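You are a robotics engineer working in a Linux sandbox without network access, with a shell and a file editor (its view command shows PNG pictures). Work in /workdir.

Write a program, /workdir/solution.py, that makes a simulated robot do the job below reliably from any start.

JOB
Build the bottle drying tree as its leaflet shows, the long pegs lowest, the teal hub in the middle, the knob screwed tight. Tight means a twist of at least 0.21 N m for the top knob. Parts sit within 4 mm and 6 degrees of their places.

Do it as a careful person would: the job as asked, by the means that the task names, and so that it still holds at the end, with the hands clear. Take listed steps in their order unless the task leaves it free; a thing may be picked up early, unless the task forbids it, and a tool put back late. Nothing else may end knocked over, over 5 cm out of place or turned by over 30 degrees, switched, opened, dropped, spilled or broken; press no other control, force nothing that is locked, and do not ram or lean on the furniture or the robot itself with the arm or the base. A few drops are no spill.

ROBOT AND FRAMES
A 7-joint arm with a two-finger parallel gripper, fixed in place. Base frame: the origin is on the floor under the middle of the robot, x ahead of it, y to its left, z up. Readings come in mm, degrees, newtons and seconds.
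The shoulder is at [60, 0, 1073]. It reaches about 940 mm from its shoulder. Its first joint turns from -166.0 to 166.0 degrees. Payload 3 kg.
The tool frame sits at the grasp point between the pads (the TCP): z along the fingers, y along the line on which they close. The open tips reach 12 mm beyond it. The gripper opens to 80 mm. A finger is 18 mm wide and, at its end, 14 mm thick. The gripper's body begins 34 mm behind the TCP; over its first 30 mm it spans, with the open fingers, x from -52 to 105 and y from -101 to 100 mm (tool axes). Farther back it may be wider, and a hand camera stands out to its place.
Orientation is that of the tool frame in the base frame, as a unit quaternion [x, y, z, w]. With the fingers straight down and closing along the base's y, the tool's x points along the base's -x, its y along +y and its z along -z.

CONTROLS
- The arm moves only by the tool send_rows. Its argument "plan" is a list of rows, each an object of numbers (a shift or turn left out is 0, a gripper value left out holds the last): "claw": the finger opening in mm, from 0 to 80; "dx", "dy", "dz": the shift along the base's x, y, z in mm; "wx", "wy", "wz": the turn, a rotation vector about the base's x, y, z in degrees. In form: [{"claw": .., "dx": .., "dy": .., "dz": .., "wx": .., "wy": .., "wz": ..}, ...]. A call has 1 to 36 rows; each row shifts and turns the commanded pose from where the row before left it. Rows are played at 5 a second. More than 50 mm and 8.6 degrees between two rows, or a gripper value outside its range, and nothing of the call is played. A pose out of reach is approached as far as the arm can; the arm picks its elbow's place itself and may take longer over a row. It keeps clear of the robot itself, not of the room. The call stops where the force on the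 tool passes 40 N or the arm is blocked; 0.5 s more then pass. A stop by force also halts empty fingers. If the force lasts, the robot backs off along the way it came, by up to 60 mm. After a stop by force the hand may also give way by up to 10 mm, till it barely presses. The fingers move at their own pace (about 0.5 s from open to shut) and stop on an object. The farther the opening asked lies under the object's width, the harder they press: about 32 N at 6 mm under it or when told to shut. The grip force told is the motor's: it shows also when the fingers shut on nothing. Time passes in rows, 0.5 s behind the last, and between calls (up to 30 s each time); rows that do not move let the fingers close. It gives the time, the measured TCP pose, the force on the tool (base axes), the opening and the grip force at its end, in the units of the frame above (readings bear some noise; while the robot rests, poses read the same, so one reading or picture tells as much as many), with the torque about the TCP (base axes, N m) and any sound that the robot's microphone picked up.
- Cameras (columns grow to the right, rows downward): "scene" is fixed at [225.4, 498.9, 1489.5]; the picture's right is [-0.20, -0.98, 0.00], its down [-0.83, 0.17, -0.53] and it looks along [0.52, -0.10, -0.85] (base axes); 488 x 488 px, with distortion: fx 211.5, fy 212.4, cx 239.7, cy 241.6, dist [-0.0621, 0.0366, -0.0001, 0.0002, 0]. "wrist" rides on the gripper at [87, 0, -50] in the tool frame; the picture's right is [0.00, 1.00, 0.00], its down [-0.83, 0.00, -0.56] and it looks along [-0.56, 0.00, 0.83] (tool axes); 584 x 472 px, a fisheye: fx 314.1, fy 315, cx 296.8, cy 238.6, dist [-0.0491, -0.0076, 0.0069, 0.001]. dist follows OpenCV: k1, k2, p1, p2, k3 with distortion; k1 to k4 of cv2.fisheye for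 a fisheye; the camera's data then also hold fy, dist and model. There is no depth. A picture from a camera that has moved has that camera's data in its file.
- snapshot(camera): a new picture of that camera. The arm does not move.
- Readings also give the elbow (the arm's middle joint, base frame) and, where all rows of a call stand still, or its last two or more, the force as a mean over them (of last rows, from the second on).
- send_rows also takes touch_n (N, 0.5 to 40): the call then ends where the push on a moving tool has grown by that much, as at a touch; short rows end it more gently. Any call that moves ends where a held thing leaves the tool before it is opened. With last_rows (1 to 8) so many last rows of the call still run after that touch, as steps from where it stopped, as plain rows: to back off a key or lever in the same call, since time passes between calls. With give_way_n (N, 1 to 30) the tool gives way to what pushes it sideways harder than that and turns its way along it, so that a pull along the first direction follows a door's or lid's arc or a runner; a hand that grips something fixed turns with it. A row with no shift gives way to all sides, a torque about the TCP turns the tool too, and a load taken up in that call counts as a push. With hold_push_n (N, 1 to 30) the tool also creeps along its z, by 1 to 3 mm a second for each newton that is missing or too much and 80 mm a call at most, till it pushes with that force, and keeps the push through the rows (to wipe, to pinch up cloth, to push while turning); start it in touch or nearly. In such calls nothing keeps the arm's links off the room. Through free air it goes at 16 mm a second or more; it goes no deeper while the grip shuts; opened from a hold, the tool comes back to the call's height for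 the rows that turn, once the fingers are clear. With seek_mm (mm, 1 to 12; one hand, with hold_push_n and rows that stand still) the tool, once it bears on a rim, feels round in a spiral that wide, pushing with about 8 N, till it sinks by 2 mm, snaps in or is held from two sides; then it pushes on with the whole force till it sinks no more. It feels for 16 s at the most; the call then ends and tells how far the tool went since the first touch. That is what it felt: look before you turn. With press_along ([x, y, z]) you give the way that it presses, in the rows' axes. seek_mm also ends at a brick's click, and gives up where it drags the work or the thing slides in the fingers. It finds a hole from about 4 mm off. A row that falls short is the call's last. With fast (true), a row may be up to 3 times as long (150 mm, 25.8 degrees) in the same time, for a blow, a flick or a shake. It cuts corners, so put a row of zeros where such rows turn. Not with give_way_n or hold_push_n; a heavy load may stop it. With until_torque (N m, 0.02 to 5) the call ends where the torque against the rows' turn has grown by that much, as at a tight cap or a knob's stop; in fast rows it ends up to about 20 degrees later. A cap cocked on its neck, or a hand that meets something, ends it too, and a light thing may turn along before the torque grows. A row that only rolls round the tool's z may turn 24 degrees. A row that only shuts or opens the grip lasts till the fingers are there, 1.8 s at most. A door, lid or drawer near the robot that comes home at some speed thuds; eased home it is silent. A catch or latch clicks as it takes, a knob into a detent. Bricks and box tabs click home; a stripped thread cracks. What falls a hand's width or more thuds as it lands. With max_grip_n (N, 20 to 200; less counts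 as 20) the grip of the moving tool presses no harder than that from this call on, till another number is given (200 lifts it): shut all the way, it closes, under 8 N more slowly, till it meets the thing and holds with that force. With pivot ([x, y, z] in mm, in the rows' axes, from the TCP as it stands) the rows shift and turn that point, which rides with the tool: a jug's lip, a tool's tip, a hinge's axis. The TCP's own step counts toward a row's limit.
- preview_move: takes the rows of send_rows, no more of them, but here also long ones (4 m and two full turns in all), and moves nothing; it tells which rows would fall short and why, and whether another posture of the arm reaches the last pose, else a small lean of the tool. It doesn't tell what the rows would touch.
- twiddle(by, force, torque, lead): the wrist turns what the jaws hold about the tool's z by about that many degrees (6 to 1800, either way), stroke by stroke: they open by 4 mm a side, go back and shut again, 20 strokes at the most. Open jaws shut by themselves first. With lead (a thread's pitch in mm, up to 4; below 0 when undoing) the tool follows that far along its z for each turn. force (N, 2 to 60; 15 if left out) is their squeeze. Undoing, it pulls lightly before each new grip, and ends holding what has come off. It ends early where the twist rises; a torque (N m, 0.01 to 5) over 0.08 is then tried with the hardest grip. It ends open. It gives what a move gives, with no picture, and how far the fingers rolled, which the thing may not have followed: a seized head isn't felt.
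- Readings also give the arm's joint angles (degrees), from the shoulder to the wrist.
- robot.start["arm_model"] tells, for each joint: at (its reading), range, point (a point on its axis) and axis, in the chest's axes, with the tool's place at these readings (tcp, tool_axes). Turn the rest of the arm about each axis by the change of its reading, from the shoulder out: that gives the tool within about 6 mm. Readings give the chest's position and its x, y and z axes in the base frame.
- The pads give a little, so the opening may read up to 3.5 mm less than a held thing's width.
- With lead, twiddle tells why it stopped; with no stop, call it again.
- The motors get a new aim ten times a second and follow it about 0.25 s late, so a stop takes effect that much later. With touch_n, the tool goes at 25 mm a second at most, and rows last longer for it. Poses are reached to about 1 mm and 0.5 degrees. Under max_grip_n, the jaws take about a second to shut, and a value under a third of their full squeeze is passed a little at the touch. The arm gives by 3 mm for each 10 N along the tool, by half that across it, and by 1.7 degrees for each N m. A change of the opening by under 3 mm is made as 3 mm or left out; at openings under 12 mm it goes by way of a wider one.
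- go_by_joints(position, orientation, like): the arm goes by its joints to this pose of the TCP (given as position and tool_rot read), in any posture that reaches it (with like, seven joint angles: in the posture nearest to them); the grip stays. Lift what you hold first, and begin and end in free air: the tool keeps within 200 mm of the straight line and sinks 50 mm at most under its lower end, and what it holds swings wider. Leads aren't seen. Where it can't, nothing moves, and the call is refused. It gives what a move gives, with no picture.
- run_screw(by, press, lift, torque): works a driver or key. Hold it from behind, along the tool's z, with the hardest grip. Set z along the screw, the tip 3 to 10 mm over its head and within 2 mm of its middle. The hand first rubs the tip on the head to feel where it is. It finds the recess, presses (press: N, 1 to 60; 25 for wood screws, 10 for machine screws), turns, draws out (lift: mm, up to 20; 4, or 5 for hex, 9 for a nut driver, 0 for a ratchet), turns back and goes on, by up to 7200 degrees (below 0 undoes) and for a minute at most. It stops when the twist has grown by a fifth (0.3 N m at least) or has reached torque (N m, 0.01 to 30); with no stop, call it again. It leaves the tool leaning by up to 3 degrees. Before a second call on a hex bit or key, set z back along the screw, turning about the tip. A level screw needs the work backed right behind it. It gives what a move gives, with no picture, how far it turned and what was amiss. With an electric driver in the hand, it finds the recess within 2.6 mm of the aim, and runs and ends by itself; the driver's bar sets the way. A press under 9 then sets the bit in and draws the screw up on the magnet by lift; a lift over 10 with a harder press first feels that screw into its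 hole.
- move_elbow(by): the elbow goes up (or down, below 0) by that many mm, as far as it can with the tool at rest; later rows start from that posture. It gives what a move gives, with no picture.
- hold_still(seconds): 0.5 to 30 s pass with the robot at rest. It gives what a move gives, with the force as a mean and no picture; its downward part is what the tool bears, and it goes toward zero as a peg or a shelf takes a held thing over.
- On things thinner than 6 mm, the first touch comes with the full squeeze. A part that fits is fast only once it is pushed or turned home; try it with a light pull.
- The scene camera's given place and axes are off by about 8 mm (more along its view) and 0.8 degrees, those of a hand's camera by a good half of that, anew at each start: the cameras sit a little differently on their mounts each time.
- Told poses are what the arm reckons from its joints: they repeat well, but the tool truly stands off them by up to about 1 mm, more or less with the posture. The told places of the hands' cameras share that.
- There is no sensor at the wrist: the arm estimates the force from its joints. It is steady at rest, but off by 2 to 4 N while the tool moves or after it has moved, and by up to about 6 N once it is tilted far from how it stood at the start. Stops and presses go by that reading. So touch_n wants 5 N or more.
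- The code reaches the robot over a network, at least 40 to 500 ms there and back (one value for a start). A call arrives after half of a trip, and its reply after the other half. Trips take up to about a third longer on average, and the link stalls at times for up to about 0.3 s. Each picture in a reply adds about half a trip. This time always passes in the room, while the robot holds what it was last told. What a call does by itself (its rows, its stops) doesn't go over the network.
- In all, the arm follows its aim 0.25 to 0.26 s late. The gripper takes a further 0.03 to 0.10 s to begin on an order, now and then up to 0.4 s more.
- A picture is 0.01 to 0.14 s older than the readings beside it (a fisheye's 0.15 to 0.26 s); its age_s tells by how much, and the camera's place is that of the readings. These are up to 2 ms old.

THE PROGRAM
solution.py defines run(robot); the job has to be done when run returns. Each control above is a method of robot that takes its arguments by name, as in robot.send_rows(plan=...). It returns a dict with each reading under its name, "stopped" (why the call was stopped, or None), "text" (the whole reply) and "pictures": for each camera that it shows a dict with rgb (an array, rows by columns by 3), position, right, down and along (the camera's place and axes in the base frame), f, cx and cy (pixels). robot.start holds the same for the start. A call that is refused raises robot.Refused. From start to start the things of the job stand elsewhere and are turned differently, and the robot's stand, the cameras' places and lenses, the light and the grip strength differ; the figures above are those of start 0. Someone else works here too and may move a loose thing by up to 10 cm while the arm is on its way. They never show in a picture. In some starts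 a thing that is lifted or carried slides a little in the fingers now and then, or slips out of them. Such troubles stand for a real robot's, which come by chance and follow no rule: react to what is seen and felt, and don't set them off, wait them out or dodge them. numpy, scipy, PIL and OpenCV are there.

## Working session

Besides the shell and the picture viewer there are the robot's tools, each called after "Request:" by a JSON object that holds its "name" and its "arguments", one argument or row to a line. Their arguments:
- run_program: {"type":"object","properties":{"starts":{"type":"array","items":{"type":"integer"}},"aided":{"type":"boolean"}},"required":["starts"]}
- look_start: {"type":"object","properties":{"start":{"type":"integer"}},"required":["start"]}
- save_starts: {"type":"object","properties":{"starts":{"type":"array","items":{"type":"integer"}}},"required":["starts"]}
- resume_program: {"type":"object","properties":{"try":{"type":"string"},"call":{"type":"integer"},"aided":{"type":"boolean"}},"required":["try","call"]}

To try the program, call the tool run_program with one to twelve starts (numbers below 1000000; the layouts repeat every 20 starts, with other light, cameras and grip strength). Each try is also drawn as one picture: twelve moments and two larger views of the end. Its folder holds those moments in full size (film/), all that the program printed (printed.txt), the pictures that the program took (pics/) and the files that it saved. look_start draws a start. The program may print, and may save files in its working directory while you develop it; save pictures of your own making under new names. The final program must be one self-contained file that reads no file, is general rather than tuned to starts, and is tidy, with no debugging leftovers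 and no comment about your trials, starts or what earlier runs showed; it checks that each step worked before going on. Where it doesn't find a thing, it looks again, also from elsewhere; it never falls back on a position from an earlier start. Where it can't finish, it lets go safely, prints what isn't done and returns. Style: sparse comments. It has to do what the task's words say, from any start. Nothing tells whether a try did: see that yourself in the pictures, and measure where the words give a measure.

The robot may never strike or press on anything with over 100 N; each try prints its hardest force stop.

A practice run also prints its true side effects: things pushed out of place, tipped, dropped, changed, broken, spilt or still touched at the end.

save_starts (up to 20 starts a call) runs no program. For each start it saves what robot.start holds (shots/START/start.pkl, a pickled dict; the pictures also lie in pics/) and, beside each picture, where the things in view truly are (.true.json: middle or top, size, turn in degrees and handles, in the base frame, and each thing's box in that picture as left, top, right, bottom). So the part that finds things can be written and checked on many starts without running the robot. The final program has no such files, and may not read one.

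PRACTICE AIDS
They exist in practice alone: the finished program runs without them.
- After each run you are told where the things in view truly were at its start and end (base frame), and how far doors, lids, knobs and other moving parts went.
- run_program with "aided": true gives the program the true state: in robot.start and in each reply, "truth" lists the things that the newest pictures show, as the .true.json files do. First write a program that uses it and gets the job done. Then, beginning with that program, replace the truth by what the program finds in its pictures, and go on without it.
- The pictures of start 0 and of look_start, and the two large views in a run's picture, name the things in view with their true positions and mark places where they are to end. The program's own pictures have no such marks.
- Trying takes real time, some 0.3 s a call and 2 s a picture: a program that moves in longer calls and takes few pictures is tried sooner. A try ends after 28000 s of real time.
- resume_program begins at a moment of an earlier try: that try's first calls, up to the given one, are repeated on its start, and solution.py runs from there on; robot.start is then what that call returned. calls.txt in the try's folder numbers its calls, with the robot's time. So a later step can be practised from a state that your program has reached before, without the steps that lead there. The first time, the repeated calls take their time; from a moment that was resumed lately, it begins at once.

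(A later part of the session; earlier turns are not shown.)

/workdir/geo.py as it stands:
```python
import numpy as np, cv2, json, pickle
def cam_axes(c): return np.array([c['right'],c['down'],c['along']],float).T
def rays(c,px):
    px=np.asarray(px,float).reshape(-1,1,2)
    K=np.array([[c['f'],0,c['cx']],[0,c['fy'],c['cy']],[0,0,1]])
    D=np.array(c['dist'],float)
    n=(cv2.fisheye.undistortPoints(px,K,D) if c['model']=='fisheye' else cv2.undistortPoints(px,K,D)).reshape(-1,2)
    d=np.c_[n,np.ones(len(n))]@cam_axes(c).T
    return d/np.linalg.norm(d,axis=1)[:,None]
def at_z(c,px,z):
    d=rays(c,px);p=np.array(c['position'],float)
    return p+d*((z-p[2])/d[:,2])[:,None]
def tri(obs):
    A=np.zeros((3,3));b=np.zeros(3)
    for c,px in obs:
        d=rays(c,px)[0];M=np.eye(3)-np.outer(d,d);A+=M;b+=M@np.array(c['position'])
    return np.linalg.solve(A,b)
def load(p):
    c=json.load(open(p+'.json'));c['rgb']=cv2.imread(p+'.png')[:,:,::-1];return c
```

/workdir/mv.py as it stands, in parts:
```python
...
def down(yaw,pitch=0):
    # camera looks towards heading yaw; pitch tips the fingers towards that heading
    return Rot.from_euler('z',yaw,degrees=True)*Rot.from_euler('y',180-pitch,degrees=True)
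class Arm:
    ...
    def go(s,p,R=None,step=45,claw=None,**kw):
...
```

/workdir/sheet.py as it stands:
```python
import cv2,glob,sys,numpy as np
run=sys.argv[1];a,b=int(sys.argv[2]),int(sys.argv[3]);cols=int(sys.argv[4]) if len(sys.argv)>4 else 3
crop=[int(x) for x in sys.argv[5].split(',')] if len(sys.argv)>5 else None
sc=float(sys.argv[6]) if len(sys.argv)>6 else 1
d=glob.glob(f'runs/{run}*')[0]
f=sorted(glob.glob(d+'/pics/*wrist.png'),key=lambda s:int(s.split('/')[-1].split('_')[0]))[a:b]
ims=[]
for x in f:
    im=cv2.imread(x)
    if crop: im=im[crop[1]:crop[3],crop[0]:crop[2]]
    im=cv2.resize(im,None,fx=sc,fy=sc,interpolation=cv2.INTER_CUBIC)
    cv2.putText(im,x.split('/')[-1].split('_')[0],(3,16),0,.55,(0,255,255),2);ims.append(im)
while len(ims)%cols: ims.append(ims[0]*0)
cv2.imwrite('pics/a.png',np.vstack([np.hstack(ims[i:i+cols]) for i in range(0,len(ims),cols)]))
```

View /workdir/pics/b.png

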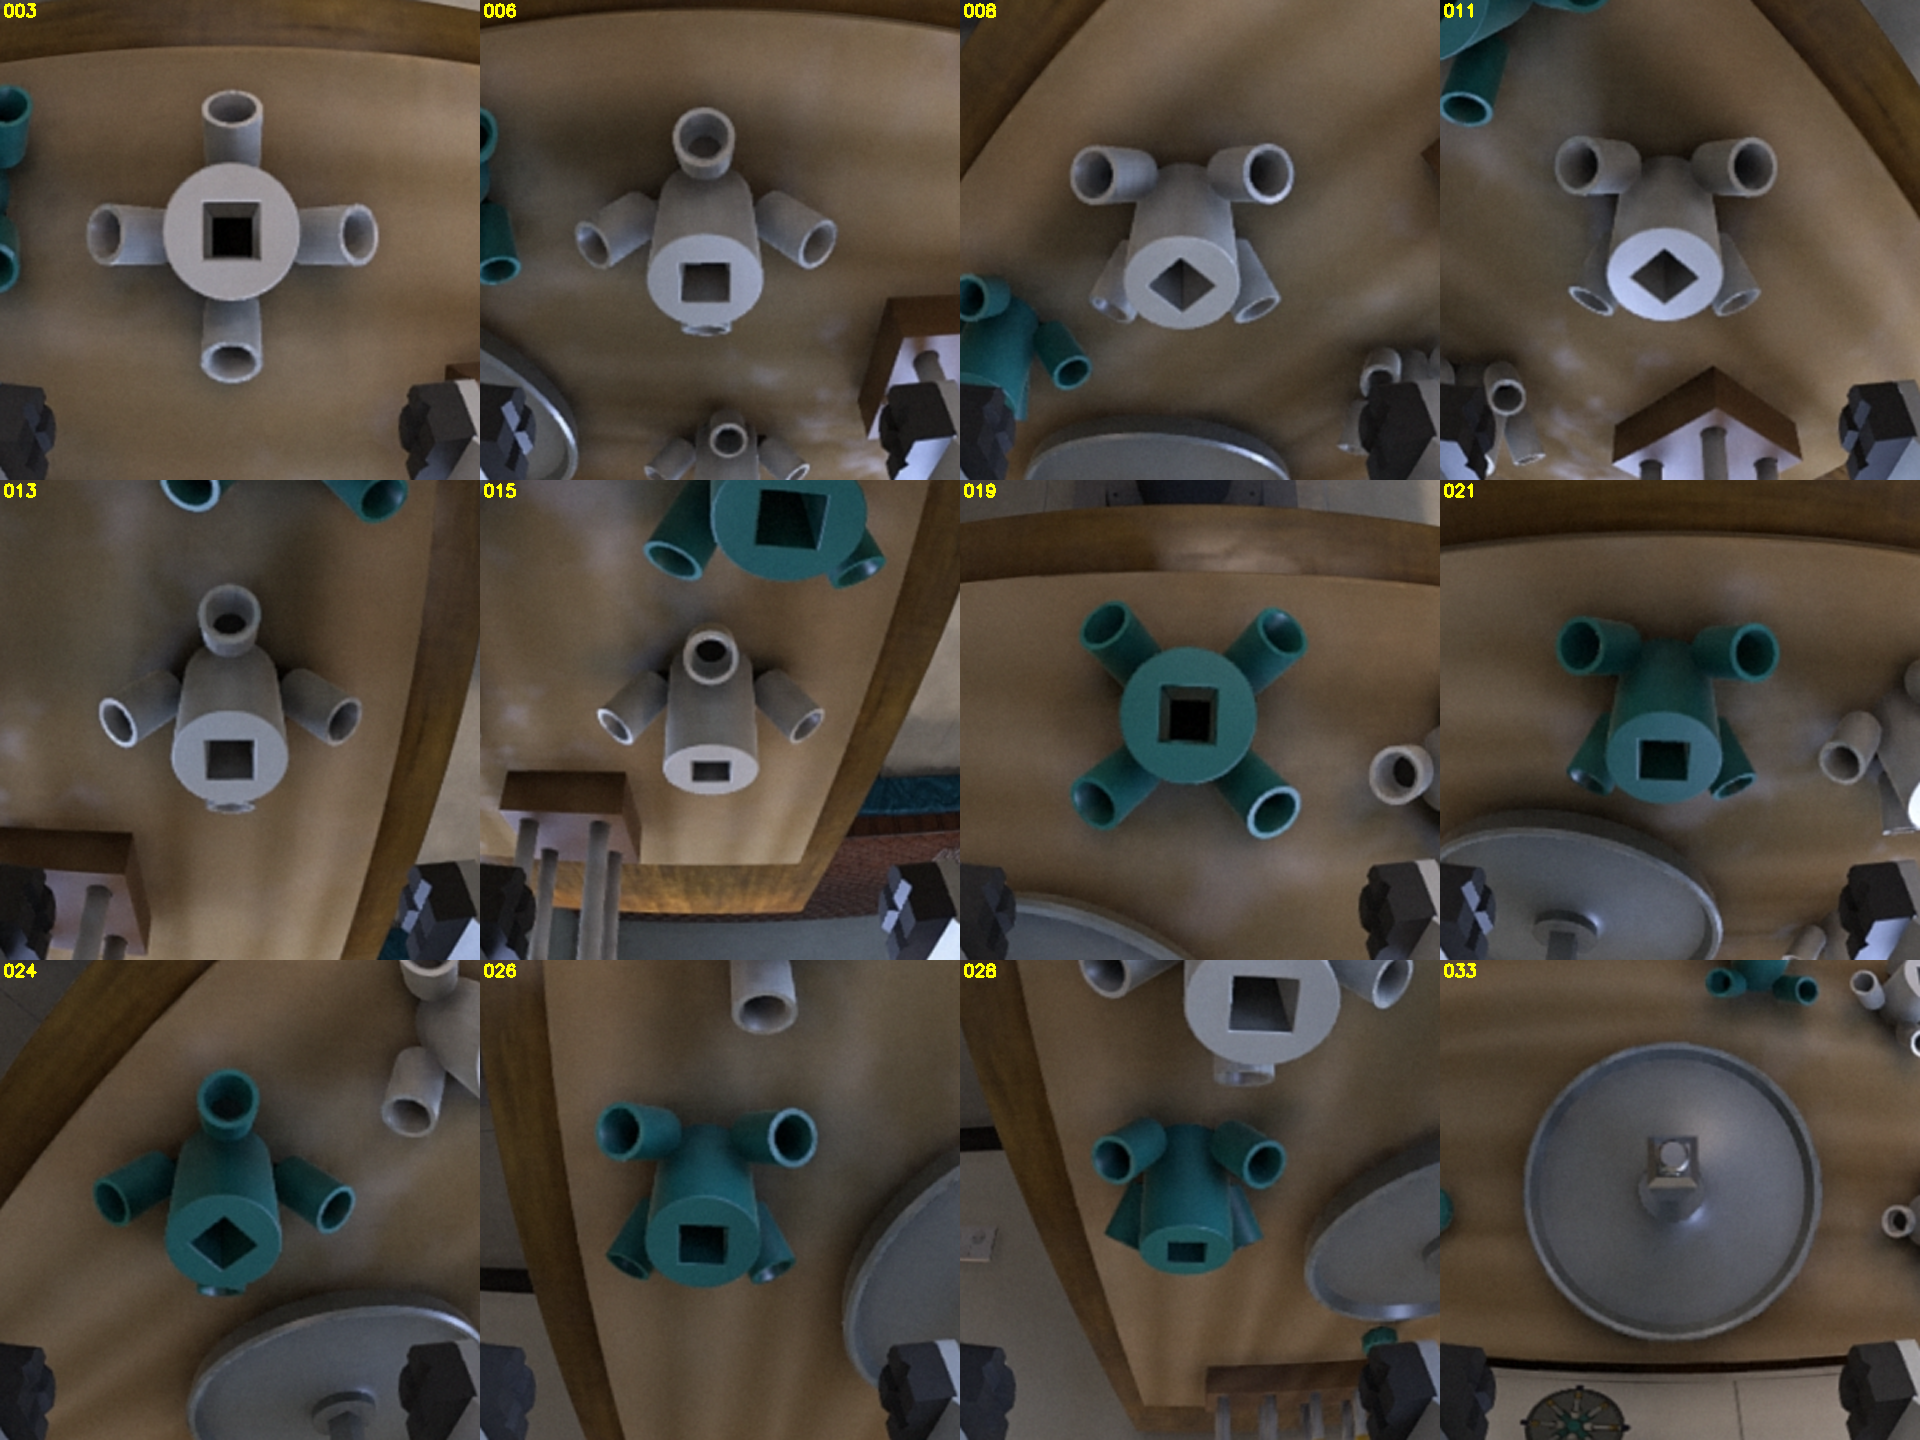

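View /workdir/pics/a.png

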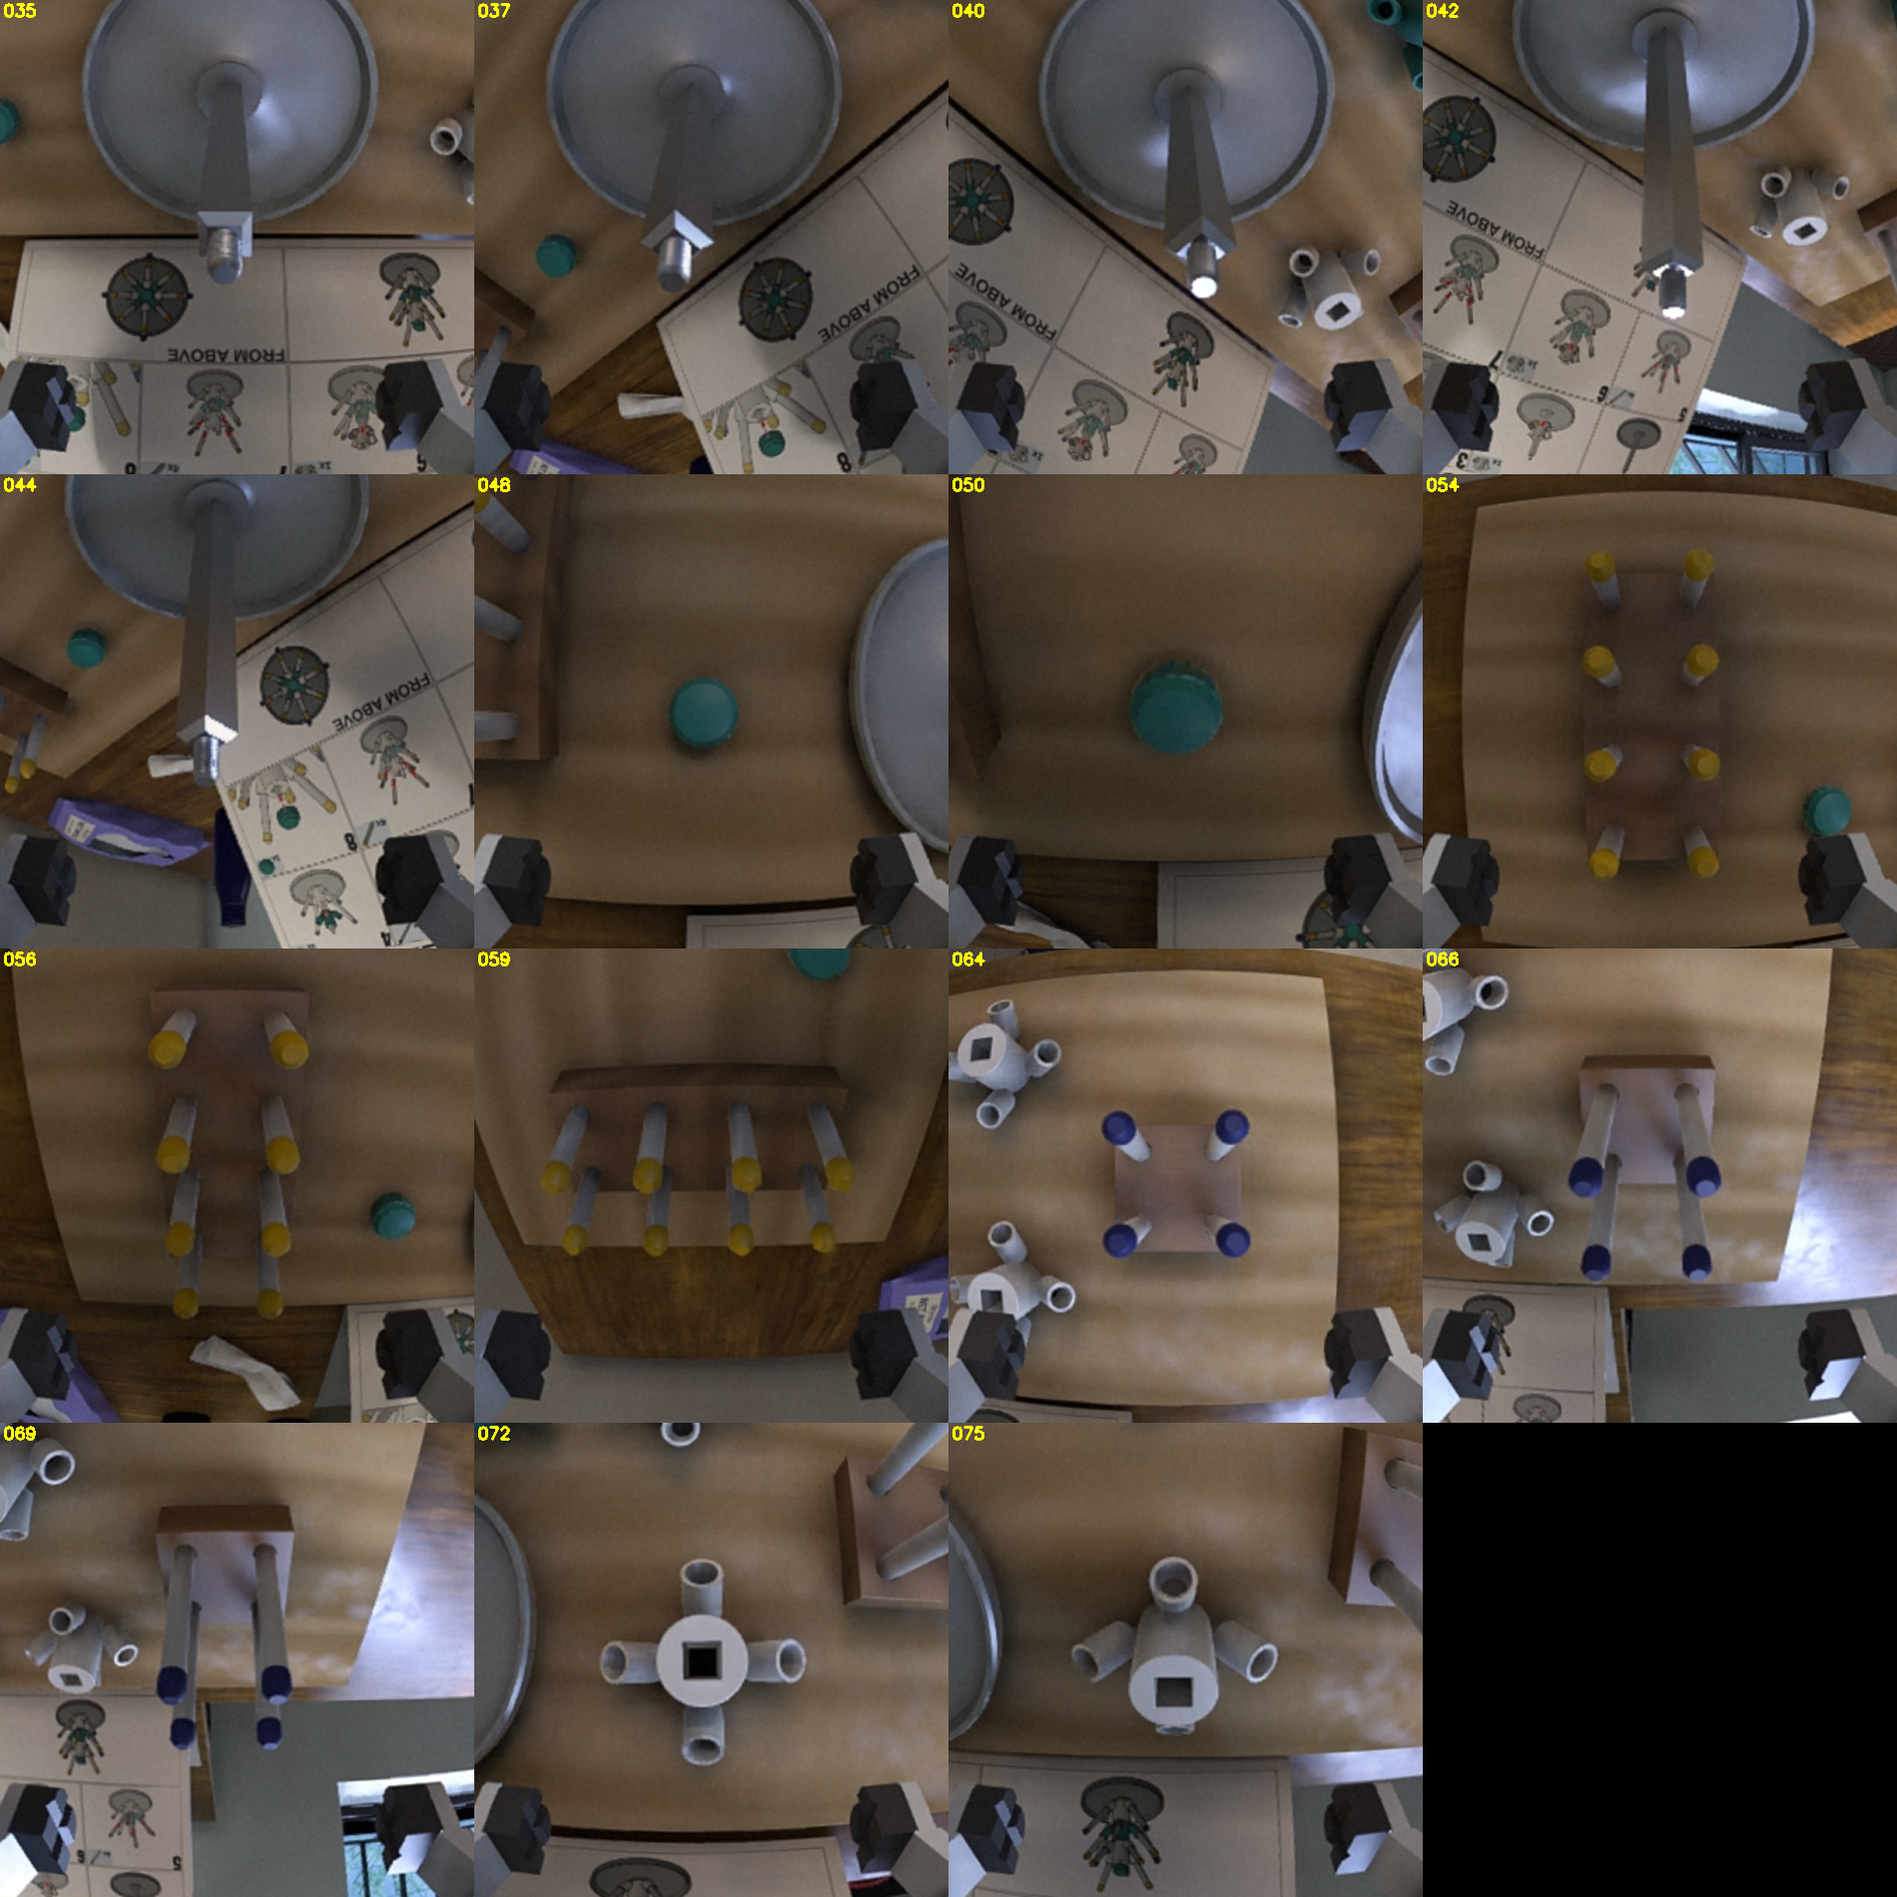

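```bash
cd /workdir; cat mv.py > solution.py; cat >> solution.py <<'E'
def run(robot):
    a=Arm(robot)
    c=robot.start['pictures']['scene']
    print({k:v for k,v in c.items() if k!='rgb'})
    P=np.array(c['position']);al=np.array(c['along']);dn=np.array(c['down']);rt=np.array(c['right'])
    p=np.array([300,480,1120.])
    for yaw,pitch in [(85,0),(40,0),(-5,0),(-50,0),(85,0),(85,45),(85,90),(130,90)]:
        a.go(p,down(yaw,pitch));print(a.last['tool_rot']);robot.snapshot(camera='scene')
    a.go(p,down(85,0))
    for cl in (80,40,20,0):
        a.go(p,claw=cl);robot.hold_still(seconds=1);robot.snapshot(camera='wrist')
E
```

```text
(no output)
```

Request:
{"name": "run_program", "arguments": {
  "starts": [3]
}}

```text
start 3: the program ran to its end; ended at 35 s after 29 calls; force stops 0; side effects: none; picture: runs/005_start3/film.png
truly, at the start (base frame, mm): long peg middle [187.0, 569.0, 824.0], turned -45.0 degrees; long peg middle [219.0, 537.0, 824.0], turned -45.0 degrees; long peg middle [219.0, 601.0, 824.0], turned -45.0 degrees; long peg middle [251.0, 569.0, 824.0], turned -45.0 degrees; peg hub middle [346.0, 537.0, 788.0], turned -45.0 degrees; short peg middle [548.0, 138.0, 807.0], turned -45.0 degrees; short peg middle [580.0, 106.0, 807.0], turned -45.0 degrees; short peg middle [580.0, 170.0, 807.0], turned -45.0 degrees; short peg middle [612.0, 138.0, 807.0], turned -45.0 degrees; peg hub middle [306.0, 333.0, 788.0], turned -138.0 degrees; short peg middle [612.0, 202.0, 807.0], turned -45.0 degrees; short peg middle [643.0, 170.0, 807.0], turned -45.0 degrees; short peg middle [643.0, 233.0, 807.0], turned -45.0 degrees; short peg middle [675.0, 202.0, 807.0], turned -45.0 degrees; peg hub middle [244.0, 421.0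, 788.0], turned -45.0 degrees; top knob middle [576.0, 293.0, 773.0], turned -45.0 degrees
truly, at the end (base frame, mm): long peg middle [187.0, 569.0, 824.0], turned -45.0 degrees; long peg middle [219.0, 537.0, 824.0], turned -45.0 degrees; long peg middle [219.0, 601.0, 824.0], turned -45.0 degrees; long peg middle [251.0, 569.0, 824.0], turned -45.0 degrees; peg hub middle [346.0, 537.0, 788.0], turned -45.0 degrees; short peg middle [548.0, 138.0, 807.0], turned -45.0 degrees; short peg middle [580.0, 106.0, 807.0], turned -45.0 degrees; short peg middle [580.0, 170.0, 807.0], turned -45.0 degrees; short peg middle [612.0, 138.0, 807.0], turned -45.0 degrees; peg hub middle [306.0, 333.0, 788.0], turned -138.0 degrees; short peg middle [612.0, 202.0, 807.0], turned -45.0 degrees; short peg middle [643.0, 170.0, 807.0], turned -45.0 degrees; short peg middle [643.0, 233.0, 807.0], turned -45.0 degrees; short peg middle [675.0, 202.0, 807.0], turned -45.0 degrees; peg hub middle [244.0, 421.0, 788.0], turned -45.0 degrees; top knob middle [576.0, 293.0, 773.0], turned -45.0 degrees
{'position': array([  57.1,  499.5, 1330.7]), 'right': array([-0.0588, -0.9983,  0.    ]), 'down': array([-0.7324,  0.0432, -0.6795]), 'along': array([ 0.6783, -0.04  , -0.7337]), 'f': 218.2, 'cx': 239.7, 'cy': 241.6, 'fy': 219.2, 'dist': array([-0.0621,  0.0366, -0.0001,  0.0002,  0.    ]), 'model': 'radial', 'age_s': 0.117}
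go [ 300.  480. 1120.] -> [299.1, 479.7, 1119.6] [54.0, -3.9, 9.2, 115.8, 0.8, 68.1, -22.2] [-0.8, 0.6, 0.8] 2.8
[-0.676, 0.737, 0.001, -0.001]
go [ 300.  480. 1120.] -> [300.2, 480.0, 1119.7] [52.0, -3.8, 11.2, 115.6, 0.8, 68.1, 22.9] [-2.0, -1.3, 1.4] 4.9
[-0.341, 0.94, 0.0, -0.001]
go [ 300.  480. 1120.] -> [300.0, 480.2, 1119.8] [50.1, -3.7, 13.1, 115.5, 0.8, 68.3, 67.9] [-0.9, -1.0, 1.0] 7.0
[0.045, 0.999, -0.002, 0.0]
go [ 300.  480. 1120.] -> [300.4, 480.0, 1120.7] [48.2, -4.0, 15.0, 115.7, 0.7, 67.9, 112.8] [-1.9, 0.3, 0.4] 9.0
[0.423, 0.906, 0.003, 0.003]
go [ 300.  480. 1120.] -> [300.2, 480.3, 1120.0] [49.9, -3.9, 13.3, 115.8, 0.7, 67.9, -22.6] [0.0, 0.3, -0.8] 13.3
[-0.679, 0.734, -0.001, 0.002]
go [ 300.  480. 1120.] -> [300.4, 479.1, 1119.9] [70.6, -17.0, -5.1, 143.2, 50.5, 16.0, -64.0] [-1.6, -0.6, 1.1] 15.4
[-0.622, 0.682, 0.259, 0.284]
go [ 300.  480. 1120.] -> [300.0, 480.5, 1120.3] [80.7, -16.8, -23.3, 147.6, 141.3, 45.5, -158.1] [-2.7, -3.4, 0.7] 17.5
[-0.478, 0.522, 0.477, 0.52]
go [ 300.  480. 1120.] -> [299.9, 479.0, 1120.6] [74.5, 2.0, -34.0, 131.7, 91.0, 90.1, -133.4] [-3.6, -1.2, 1.6] 19.6
[0.643, -0.3, -0.638, -0.299]
go [ 300.  480. 1120.] -> [299.5, 480.9, 1120.1] [70.1, -3.8, -6.5, 115.8, -0.3, 67.8, -21.3] [-1.5, -0.4, -1.6] 23.2
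go [ 300.  480. 1120.] -> [300.2, 479.7, 1120.3] [70.0, -3.9, -6.6, 115.8, 0.0, 67.9, -21.5] [-1.1, 0.8, -0.3] 24.0
go [ 300.  480. 1120.] -> [300.1, 479.8, 1120.3] [70.0, -3.9, -6.6, 115.8, 0.0, 67.9, -21.5] [-1.4, 0.8, -0.1] 26.9
go [ 300.  480. 1120.] -> [300.2, 480.8, 1119.4] [70.0, -3.7, -6.5, 115.7, 0.1, 67.8, -21.5] [-1.0, 0.2, 0.7] 29.8
go [ 300.  480. 1120.] -> [299.7, 479.7, 1119.7] [70.0, -4.0, -6.5, 115.9, 0.0, 67.8, -21.4] [-0.3, 0.1, 0.2] 33.0
```

```bash
cd /workdir; python3 -c "
import cv2,glob,numpy as np
f=sorted(glob.glob('runs/005_start3/pics/*scene.png'))[1:]
ims=[cv2.resize(cv2.imread(x)[20:320,100:400],None,fx=1.6,fy=1.6,interpolation=cv2.INTER_CUBIC) for x in f]
print(f)
f=sorted(glob.glob('runs/005_start3/pics/*wrist.png'))[1:]
w=[cv2.imread(x) for x in f]
g=lambda x:(255*(x/255.)**.6).astype('uint8')
w=[cv2.resize(g(x),(480,480),interpolation=cv2.INTER_CUBIC) for x in [w[0][290:410,110:230],w[0][290:410,380:500],w[2][280:420,230:370],w[3][280:420,230:370]]]
cv2.imwrite('pics/a.png',np.vstack([np.hstack(ims[:4]),np.hstack(ims[4:8]),np.hstack(w)]))"
```

```text
['runs/005_start3/pics/002_scene.png', 'runs/005_start3/pics/004_scene.png', 'runs/005_start3/pics/006_scene.png', 'runs/005_start3/pics/008_scene.png', 'runs/005_start3/pics/010_scene.png', 'runs/005_start3/pics/012_scene.png', 'runs/005_start3/pics/014_scene.png', 'runs/005_start3/pics/016_scene.png']
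```

View /workdir/pics/a.png

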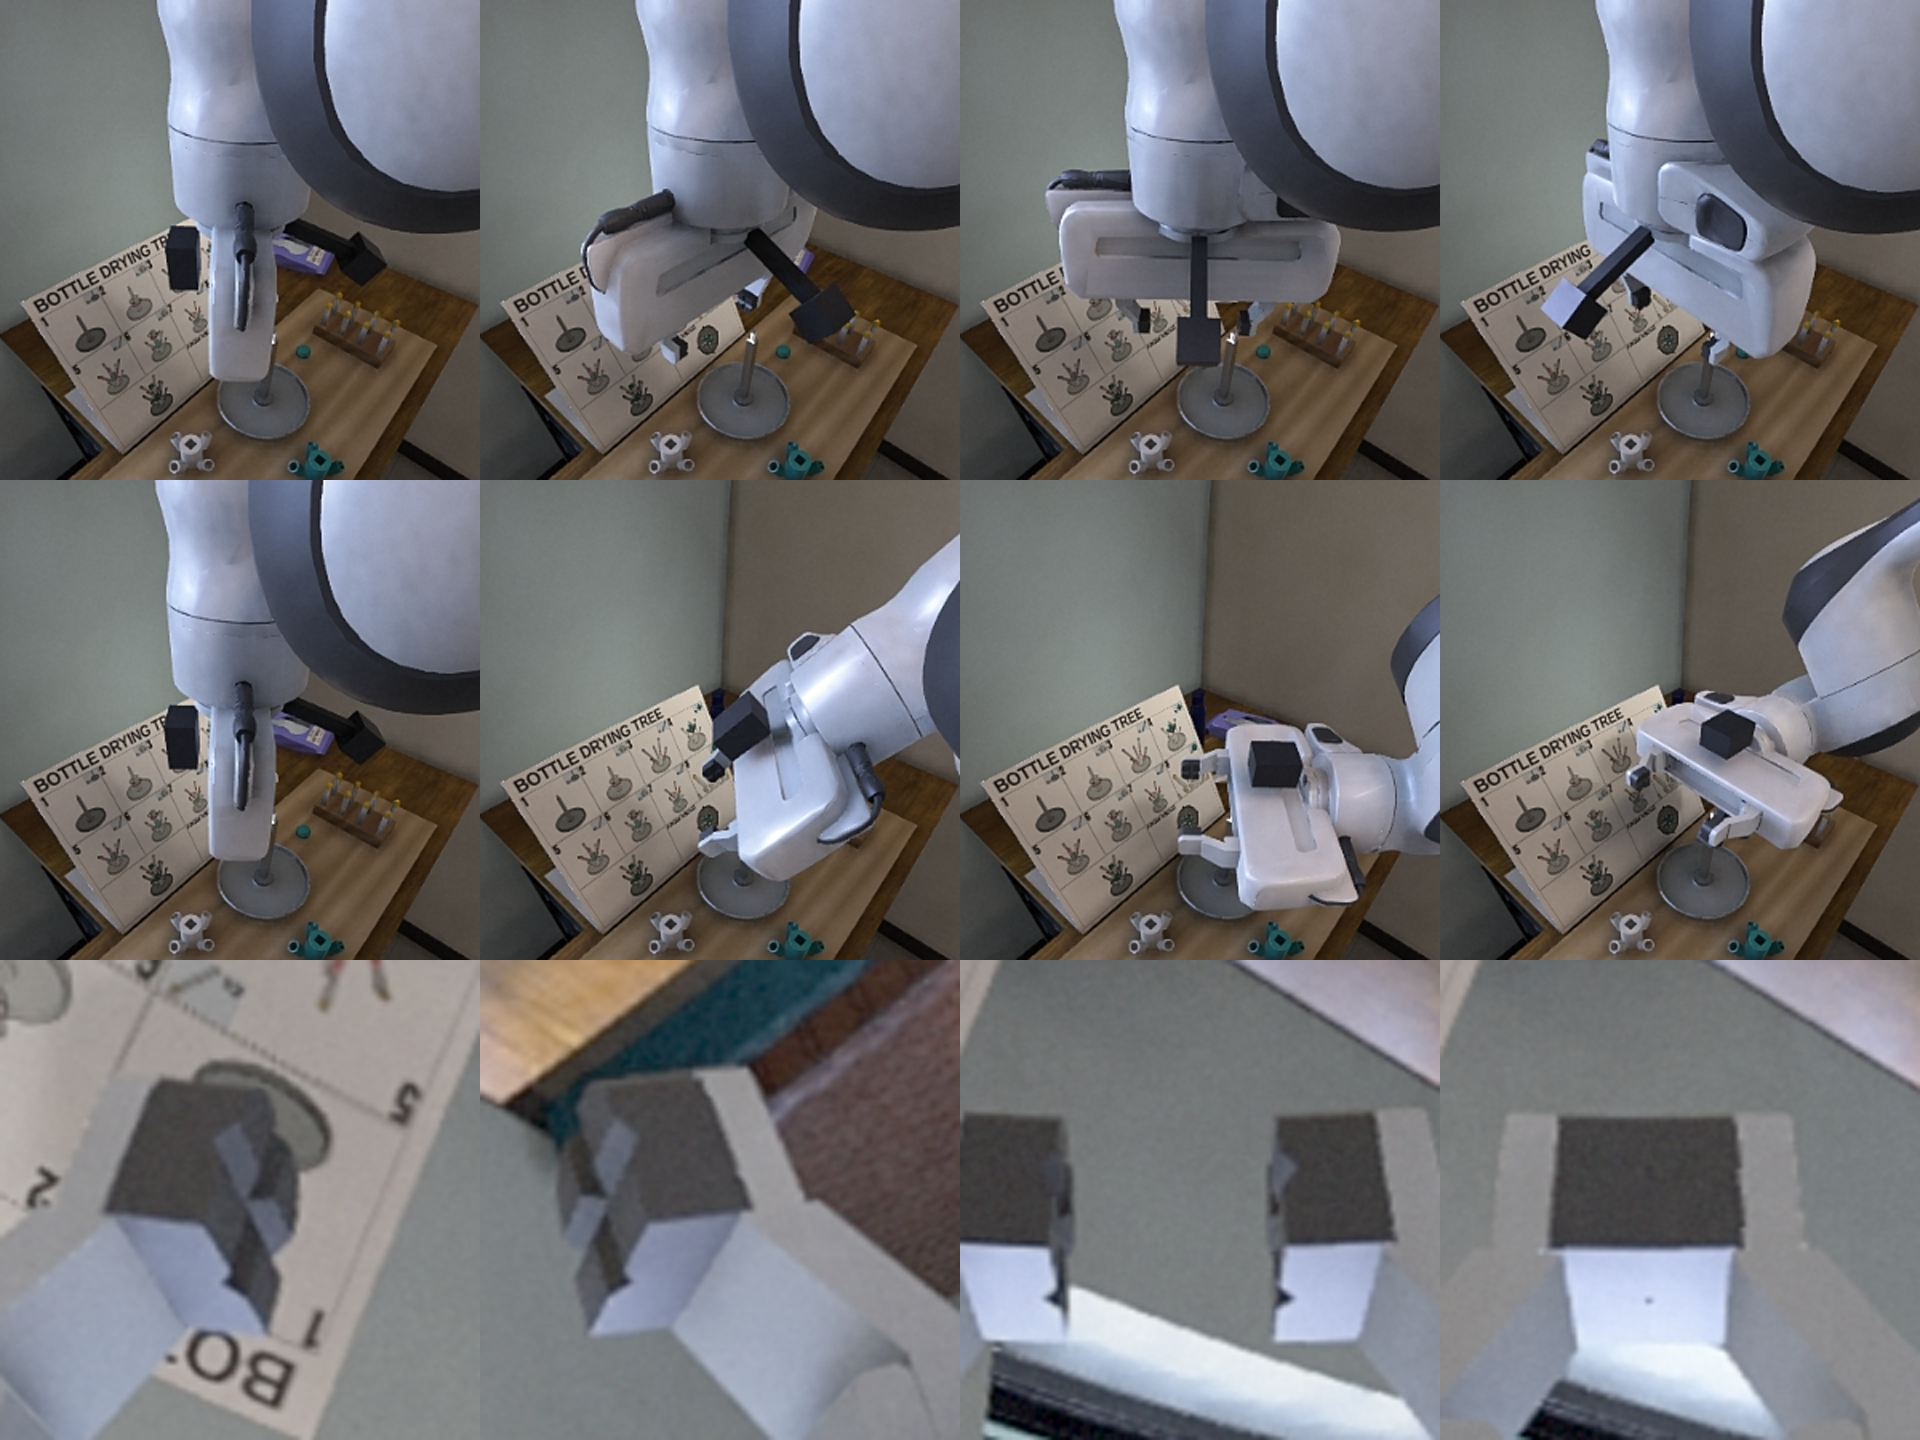

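```bash
cd /workdir
python3 -c "
import pickle,numpy as np
from scipy.spatial.transform import Rotation as Rot
L=[]
for i in range(20):
    d=pickle.load(open(f'shots/{i}/start.pkl','rb'));c=d['pictures']['wrist']
    R=Rot.from_quat(d['tool_rot']).as_matrix()
    C=np.array([c['right'],c['down'],c['along']]).T
    L.append(np.r_[R.T@(c['position']-np.array(d['position'])),Rot.from_matrix(R.T@C).as_euler('ZXY',degrees=True),c['f'],c['fy'],c['dist']])
np.set_printoptions(suppress=True,precision=3,linewidth=150)
print(np.mean(L,0));print(np.std(L,0))
"
cat > fit.py <<'E'
import numpy as np, cv2, json
from scipy.spatial.transform import Rotation as Rot
from scipy.optimize import least_squares
from scipy.ndimage import map_coordinates
Z=np.array([0,0,1.])
def unit(v):
    v=np.asarray(v,float);return v/np.linalg.norm(v,axis=-1,keepdims=True)
def rv(v): return Rot.from_rotvec(np.radians(v)).as_matrix()
class View:
    def __init__(s,c):
        s.c=c;s.rgb=c['rgb'];s.p0=np.array(c['position'],float)
        s.R0=Rot.from_matrix(np.array([c['right'],c['down'],c['along']]).T).as_matrix()
        s.img=cv2.GaussianBlur(s.rgb.astype(np.float32),(0,0),.6);s.set(np.zeros(9))
    def set(s,cal):
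        s.p=s.p0+s.R0@cal[:3];s.R=s.R0@rv(cal[3:6]);s.k=cal[6:9] if len(cal)>6 else np.zeros(3)
    def px(s,P):
        q=(P-s.p)@s.R;r=np.hypot(q[...,0],q[...,1])+1e-9;t=np.arctan2(r,q[...,2]);k=s.c['dist'];t2=t*t
        g=t*(1+t2*(k[0]+t2*(k[1]+t2*(k[2]+t2*k[3]))))/r*(1+s.k[0]/100)
        return np.stack([s.c['cx']+s.k[1]+s.c['f']*g*q[...,0],s.c['cy']+s.k[2]+s.c['fy']*g*q[...,1]],-1)
def perp(a):
    b=unit(np.cross(a,Z if abs(a[2])<.95 else [1,0,0]));return b,np.cross(a,b)
def circle(c,a,r,n):
    b,d=perp(a);t=(np.arange(n)[:,None]+.5)*2*np.pi/n
    return c+r*(np.cos(t)*b+np.sin(t)*d),-np.sin(t)*b+np.cos(t)*d
def line(p,q,n):
    t=(np.arange(n)[:,None]+1)/(n+1);return p+t*(q-p),np.tile(unit(q-p),(n,1))
def sides(p,q,r,eye,n):
    a=unit(q-p);e=eye-p;e=e-a*(e@a);d=np.linalg.norm(e);e/=d;c=min(r/d,.99)
    return [line(p+o,q+o,n) for o in (r*(c*e+s*np.sqrt(1-c*c)*np.cross(a,e)) for s in (1,-1))]
def hidden(P,eye,cyls):
    h=np.zeros(len(P),bool);D=eye-P
    for p,q,r in cyls:
        L=np.linalg.norm(q-p);a=(q-p)/L;o=P-p;oa=o@a;da=D@a;da=np.where(abs(da)<1e-6,1e-6,da)
        op=o-oa[:,None]*a;dp=D-da[:,None]*a
        A=(dp*dp).sum(1)+1e-9;B=(op*dp).sum(1);disc=B*B-A*((op*op).sum(1)-(r-.3)**2);sq=np.sqrt(np.maximum(disc,0))
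        t0,t1=(.3-oa)/da,(L-.3-oa)/da
        lo=np.maximum(np.maximum((-B-sq)/A,np.minimum(t0,t1)),0);hi=np.minimum(np.minimum((-B+sq)/A,np.maximum(t0,t1)),1)
        h|=(disc>0)&(hi>lo)
    return h
def edges(v,P,T,reach):
    a=v.px(P);t=unit(v.px(P+.1*T)-a);n=t[:,::-1]*[1,-1]
    s=np.arange(-reach-1,reach+1.01,.25)
    prof=0
    for k in (-1,0,1):
        g=(a[:,None]+n[:,None]*s[None,:,None]+k*t[:,None]).astype(np.float32)
        prof=prof+cv2.remap(v.img,g[...,0],g[...,1],cv2.INTER_CUBIC)/3
    g=np.linalg.norm(prof[:,4:]-prof[:,:-4],axis=2);s=s[2:-2]
    peak=(g[:,1:-1]>=g[:,:-2])&(g[:,1:-1]>g[:,2:])
    i=np.argmax(peak*g[:,1:-1]*np.exp(-.5*(s[1:-1]/reach*1.3)**2),1)+1;j=np.arange(len(P))
    l,m,r=g[j,i-1],g[j,i],g[j,i+1]
    off=s[i]+.25*np.clip(.5*(l-r)/np.minimum(l-2*m+r,-1e-6),-1,1)
    w=np.clip((m-3)/10,0,1)*peak[j,i-1]*(a>3).all(1)*(a<np.array(v.rgb.shape[1::-1])-4).all(1)
    return a+n*off[:,None],n,w
def stack(parts): return np.vstack([p[0] for p in parts]),np.vstack([p[1] for p in parts])
def load(p):
    c=json.load(open(p+'.json'));c['rgb']=cv2.imread(p+'.png')[:,:,::-1].copy();return View(c)
def draw(v,P,sc=4,half=100,ctr=None,extra=None):
    a=v.px(P);c=np.round(a.mean(0) if ctr is None else ctr).astype(int)
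    im=cv2.getRectSubPix(v.rgb[:,:,::-1].copy(),(2*half+1,2*half+1),(float(c[0]),float(c[1])))
    im=cv2.resize((255*(im/255.)**.75).astype('uint8'),None,fx=sc,fy=sc,interpolation=cv2.INTER_CUBIC)
    for q in (a-c+half+.5)*sc-.5: cv2.circle(im,(int(q[0]*16),int(q[1]*16)),16,(0,0,255),-1,cv2.LINE_AA,4)
    return im
def sheet(ims,cols,name='pics/a.png'):
    ims=list(ims)
    while len(ims)%cols: ims.append(ims[0]*0)
    cv2.imwrite(name,np.vstack([np.hstack(ims[i:i+cols]) for i in range(0,len(ims),cols)]))
E
cat > m1.py <<'E'
from fit import *
np.set_printoptions(suppress=True,precision=2,linewidth=150)
def hub(pose,g,eye,teal):
    R,b,tilt,mr,mz,ro,ri=g
    o=np.array(pose[:3]);M=rv([0,0,pose[3]]);top=o+52*Z
    parts=[circle(top,Z,R,48)]+sides(o,top,R,eye,12);cy=[(o,top,R)]
    cs=[top+M@[b*x,b*y,0] for x,y in ((1,1),(-1,1),(-1,-1),(1,-1))]
    parts+=[line(cs[i],cs[i-1],6) for i in range(4)]
    for k in range(4):
        e=rv([0,0,pose[3]+90*k+45*teal])[:,0];a=e*np.sin(np.radians(tilt))+Z*np.cos(np.radians(tilt));m=o+e*mr+mz*Z
        parts+=[circle(m,a,ro,20),circle(m,a,ri,16)]+sides(m-24*a,m,ro,eye,8);cy.append((m-26*a,m,ro))
    P,T=stack(parts);return P,T,cy
obs=[(n,0) for n in (3,6,8,11,13,15)]+[(n,1) for n in (19,21,24,26,28)]+[(72,2),(75,2)]
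V=[load(f'runs/004_start3/pics/{n:03d}_wrist') for n,_ in obs]
x=np.r_[np.zeros(9),17,7.2,40,40,29,9,6.5,244,421,762,-45,306,333,762,-138,346,537,762,-45,np.zeros(3*len(V))]
def model(x,i):
    v=V[i];v.set(x[:9]);v.p=v.p+x[28+3*i:31+3*i];k=obs[i][1];return hub(x[16+4*k:20+4*k],x[9:16],v.p,k==1)
for it,reach in enumerate([12,12,8,6,4,3,2,2,2]):
    E=[]
    for i,v in enumerate(V):
        P,T,cy=model(x,i);ok=~hidden(P,v.p,cy)
        if it<3: ok[48:72]=False;ok[96:]=False
        e,n,w=edges(v,P,T,reach);E.append((e,n,w*ok))
    def res(x):
        r=[((V[i].px(model(x,i)[0])-e)*n).sum(1)*w for i,(e,n,w) in enumerate(E)]
        return np.r_[np.concatenate(r),x[:3]/10,x[3:6],x[6:9]*[2,1,1]*(30 if it<5 else 1),x[28:]*(3 if it<4 else 1),(x[9:16]-[17,7.2,40,40,29,9,6.5])*(3 if it<4 else .01)]
    s=least_squares(res,x,loss='cauchy',f_scale=max(reach/4,.5),max_nfev=6);x=s.x
    print(reach,s.cost,x[:9],x[9:16],x[16:28])
print(x[28:].reshape(-1,3))
ims=[]
for i,v in enumerate(V):
    P,T,cy=model(x,i);ims.append(draw(v,P[~hidden(P,v.p,cy)],3))
sheet([ims[i] for i in (0,1,2,5,6,10)],3)
E
time python3 m1.py
```

```text
[ 86.275   0.039 -51.12   90.013 -34.217  -0.005 314.1   315.     -0.049  -0.008   0.007   0.001]
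[0.443 0.472 0.165 0.052 0.069 0.045 0.    0.    0.    0.    0.    0.   ]
12 4622.393151413793 [ 0.43  0.48 -0.06 -1.32  1.2  -0.02 -0.01 -0.08 -0.09] [16.49  7.24 40.   40.   29.    9.    6.5 ] [ 244.03  420.59  761.86  -45.    305.96  332.67  762.01 -138.    346.02  536.81  762.    -45.  ]
12 814.1848637709265 [ 0.38  0.63  0.05 -0.85  0.83 -0.28  0.07  0.   -0.01] [17.44  7.27 40.   40.   29.    9.    6.5 ] [ 243.39  419.7   761.99  -44.93  305.41  331.75  762.24 -137.93  345.75  536.81  762.03  -44.99]
8 182.7462603511254 [ 0.4   0.87  0.08 -0.69  0.84 -0.28 -1.46 -0.    0.  ] [17.8   7.39 40.   40.   29.    9.    6.5 ] [ 243.35  419.63  762.03  -44.9   305.38  331.68  762.27 -137.89  345.69  536.64  762.11  -44.98]
6 1549.8754306535673 [ 0.8   2.15 -8.7  -0.39  0.63  0.06  4.31 -0.    0.  ] [17.72  7.36 39.6  39.23 30.44  8.89  7.51] [ 243.39  419.35  763.24  -45.1   305.67  331.36  762.46 -137.64  345.84  536.84  762.99  -44.85]
4 858.1228014184612 [ 1.06  1.48 -1.27 -0.3   0.52  0.15  3.27 -0.    0.  ] [17.23  7.16 37.69 37.97 31.54  8.87  7.24] [ 243.38  419.23  761.16  -45.13  305.52  331.36  760.55 -137.61  345.31  535.86  762.1   -44.84]
3 430.3070251129117 [ 1.21  1.67 -1.57 -0.24  0.47  0.22  1.9  -0.09  0.02] [17.48  7.27 36.   38.35 31.47  9.13  7.19] [ 243.37  419.22  761.35  -45.17  305.42  331.37  760.92 -137.65  345.31  535.87  761.9   -44.96]
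2 218.95525677036716 [ 1.35  1.79 -1.38 -0.16  0.44  0.29  1.33 -0.08 -0.02] [17.57  7.31 35.31 38.47 31.38  9.23  7.17] [ 243.37  419.25  761.29  -45.24  305.37  331.43  760.97 -137.72  345.26  535.84  761.65  -45.02]
2 207.43103548781872 [ 1.35  1.83 -1.08 -0.16  0.43  0.28  1.16 -0.1  -0.  ] [17.57  7.31 35.18 38.45 31.39  9.23  7.16] [ 243.39  419.26  761.3   -45.23  305.36  331.43  760.99 -137.7   345.28  535.85  761.65  -45.03]
2 207.01239755991907 [ 1.32  1.84 -0.94 -0.15  0.44  0.27  1.25 -0.1  -0.01] [17.54  7.29 35.19 38.39 31.41  9.22  7.15] [ 243.39  419.25  761.26  -45.21  305.36  331.44  760.95 -137.68  345.27  535.85  761.62  -45.01]
[[ 0.71 -0.08  0.86]
 [-0.01  0.08 -0.16]
 [ 0.16 -0.32 -0.22]
 [-0.22  0.4  -0.04]
 [ 0.02 -0.08 -0.02]
 [-0.25  0.07  0.2 ]
 [ 0.5  -0.23  0.11]
 [-0.45 -0.19 -0.01]
 [-0.09  0.05  0.04]
 [ 0.12  0.06 -0.12]
 [-0.03  0.62 -0.02]
 [ 0.4  -0.43  0.03]
 [-0.4   0.43 -0.03]]
real	0m44.052s
user	0m47.133s
sys	0m0.204s
```

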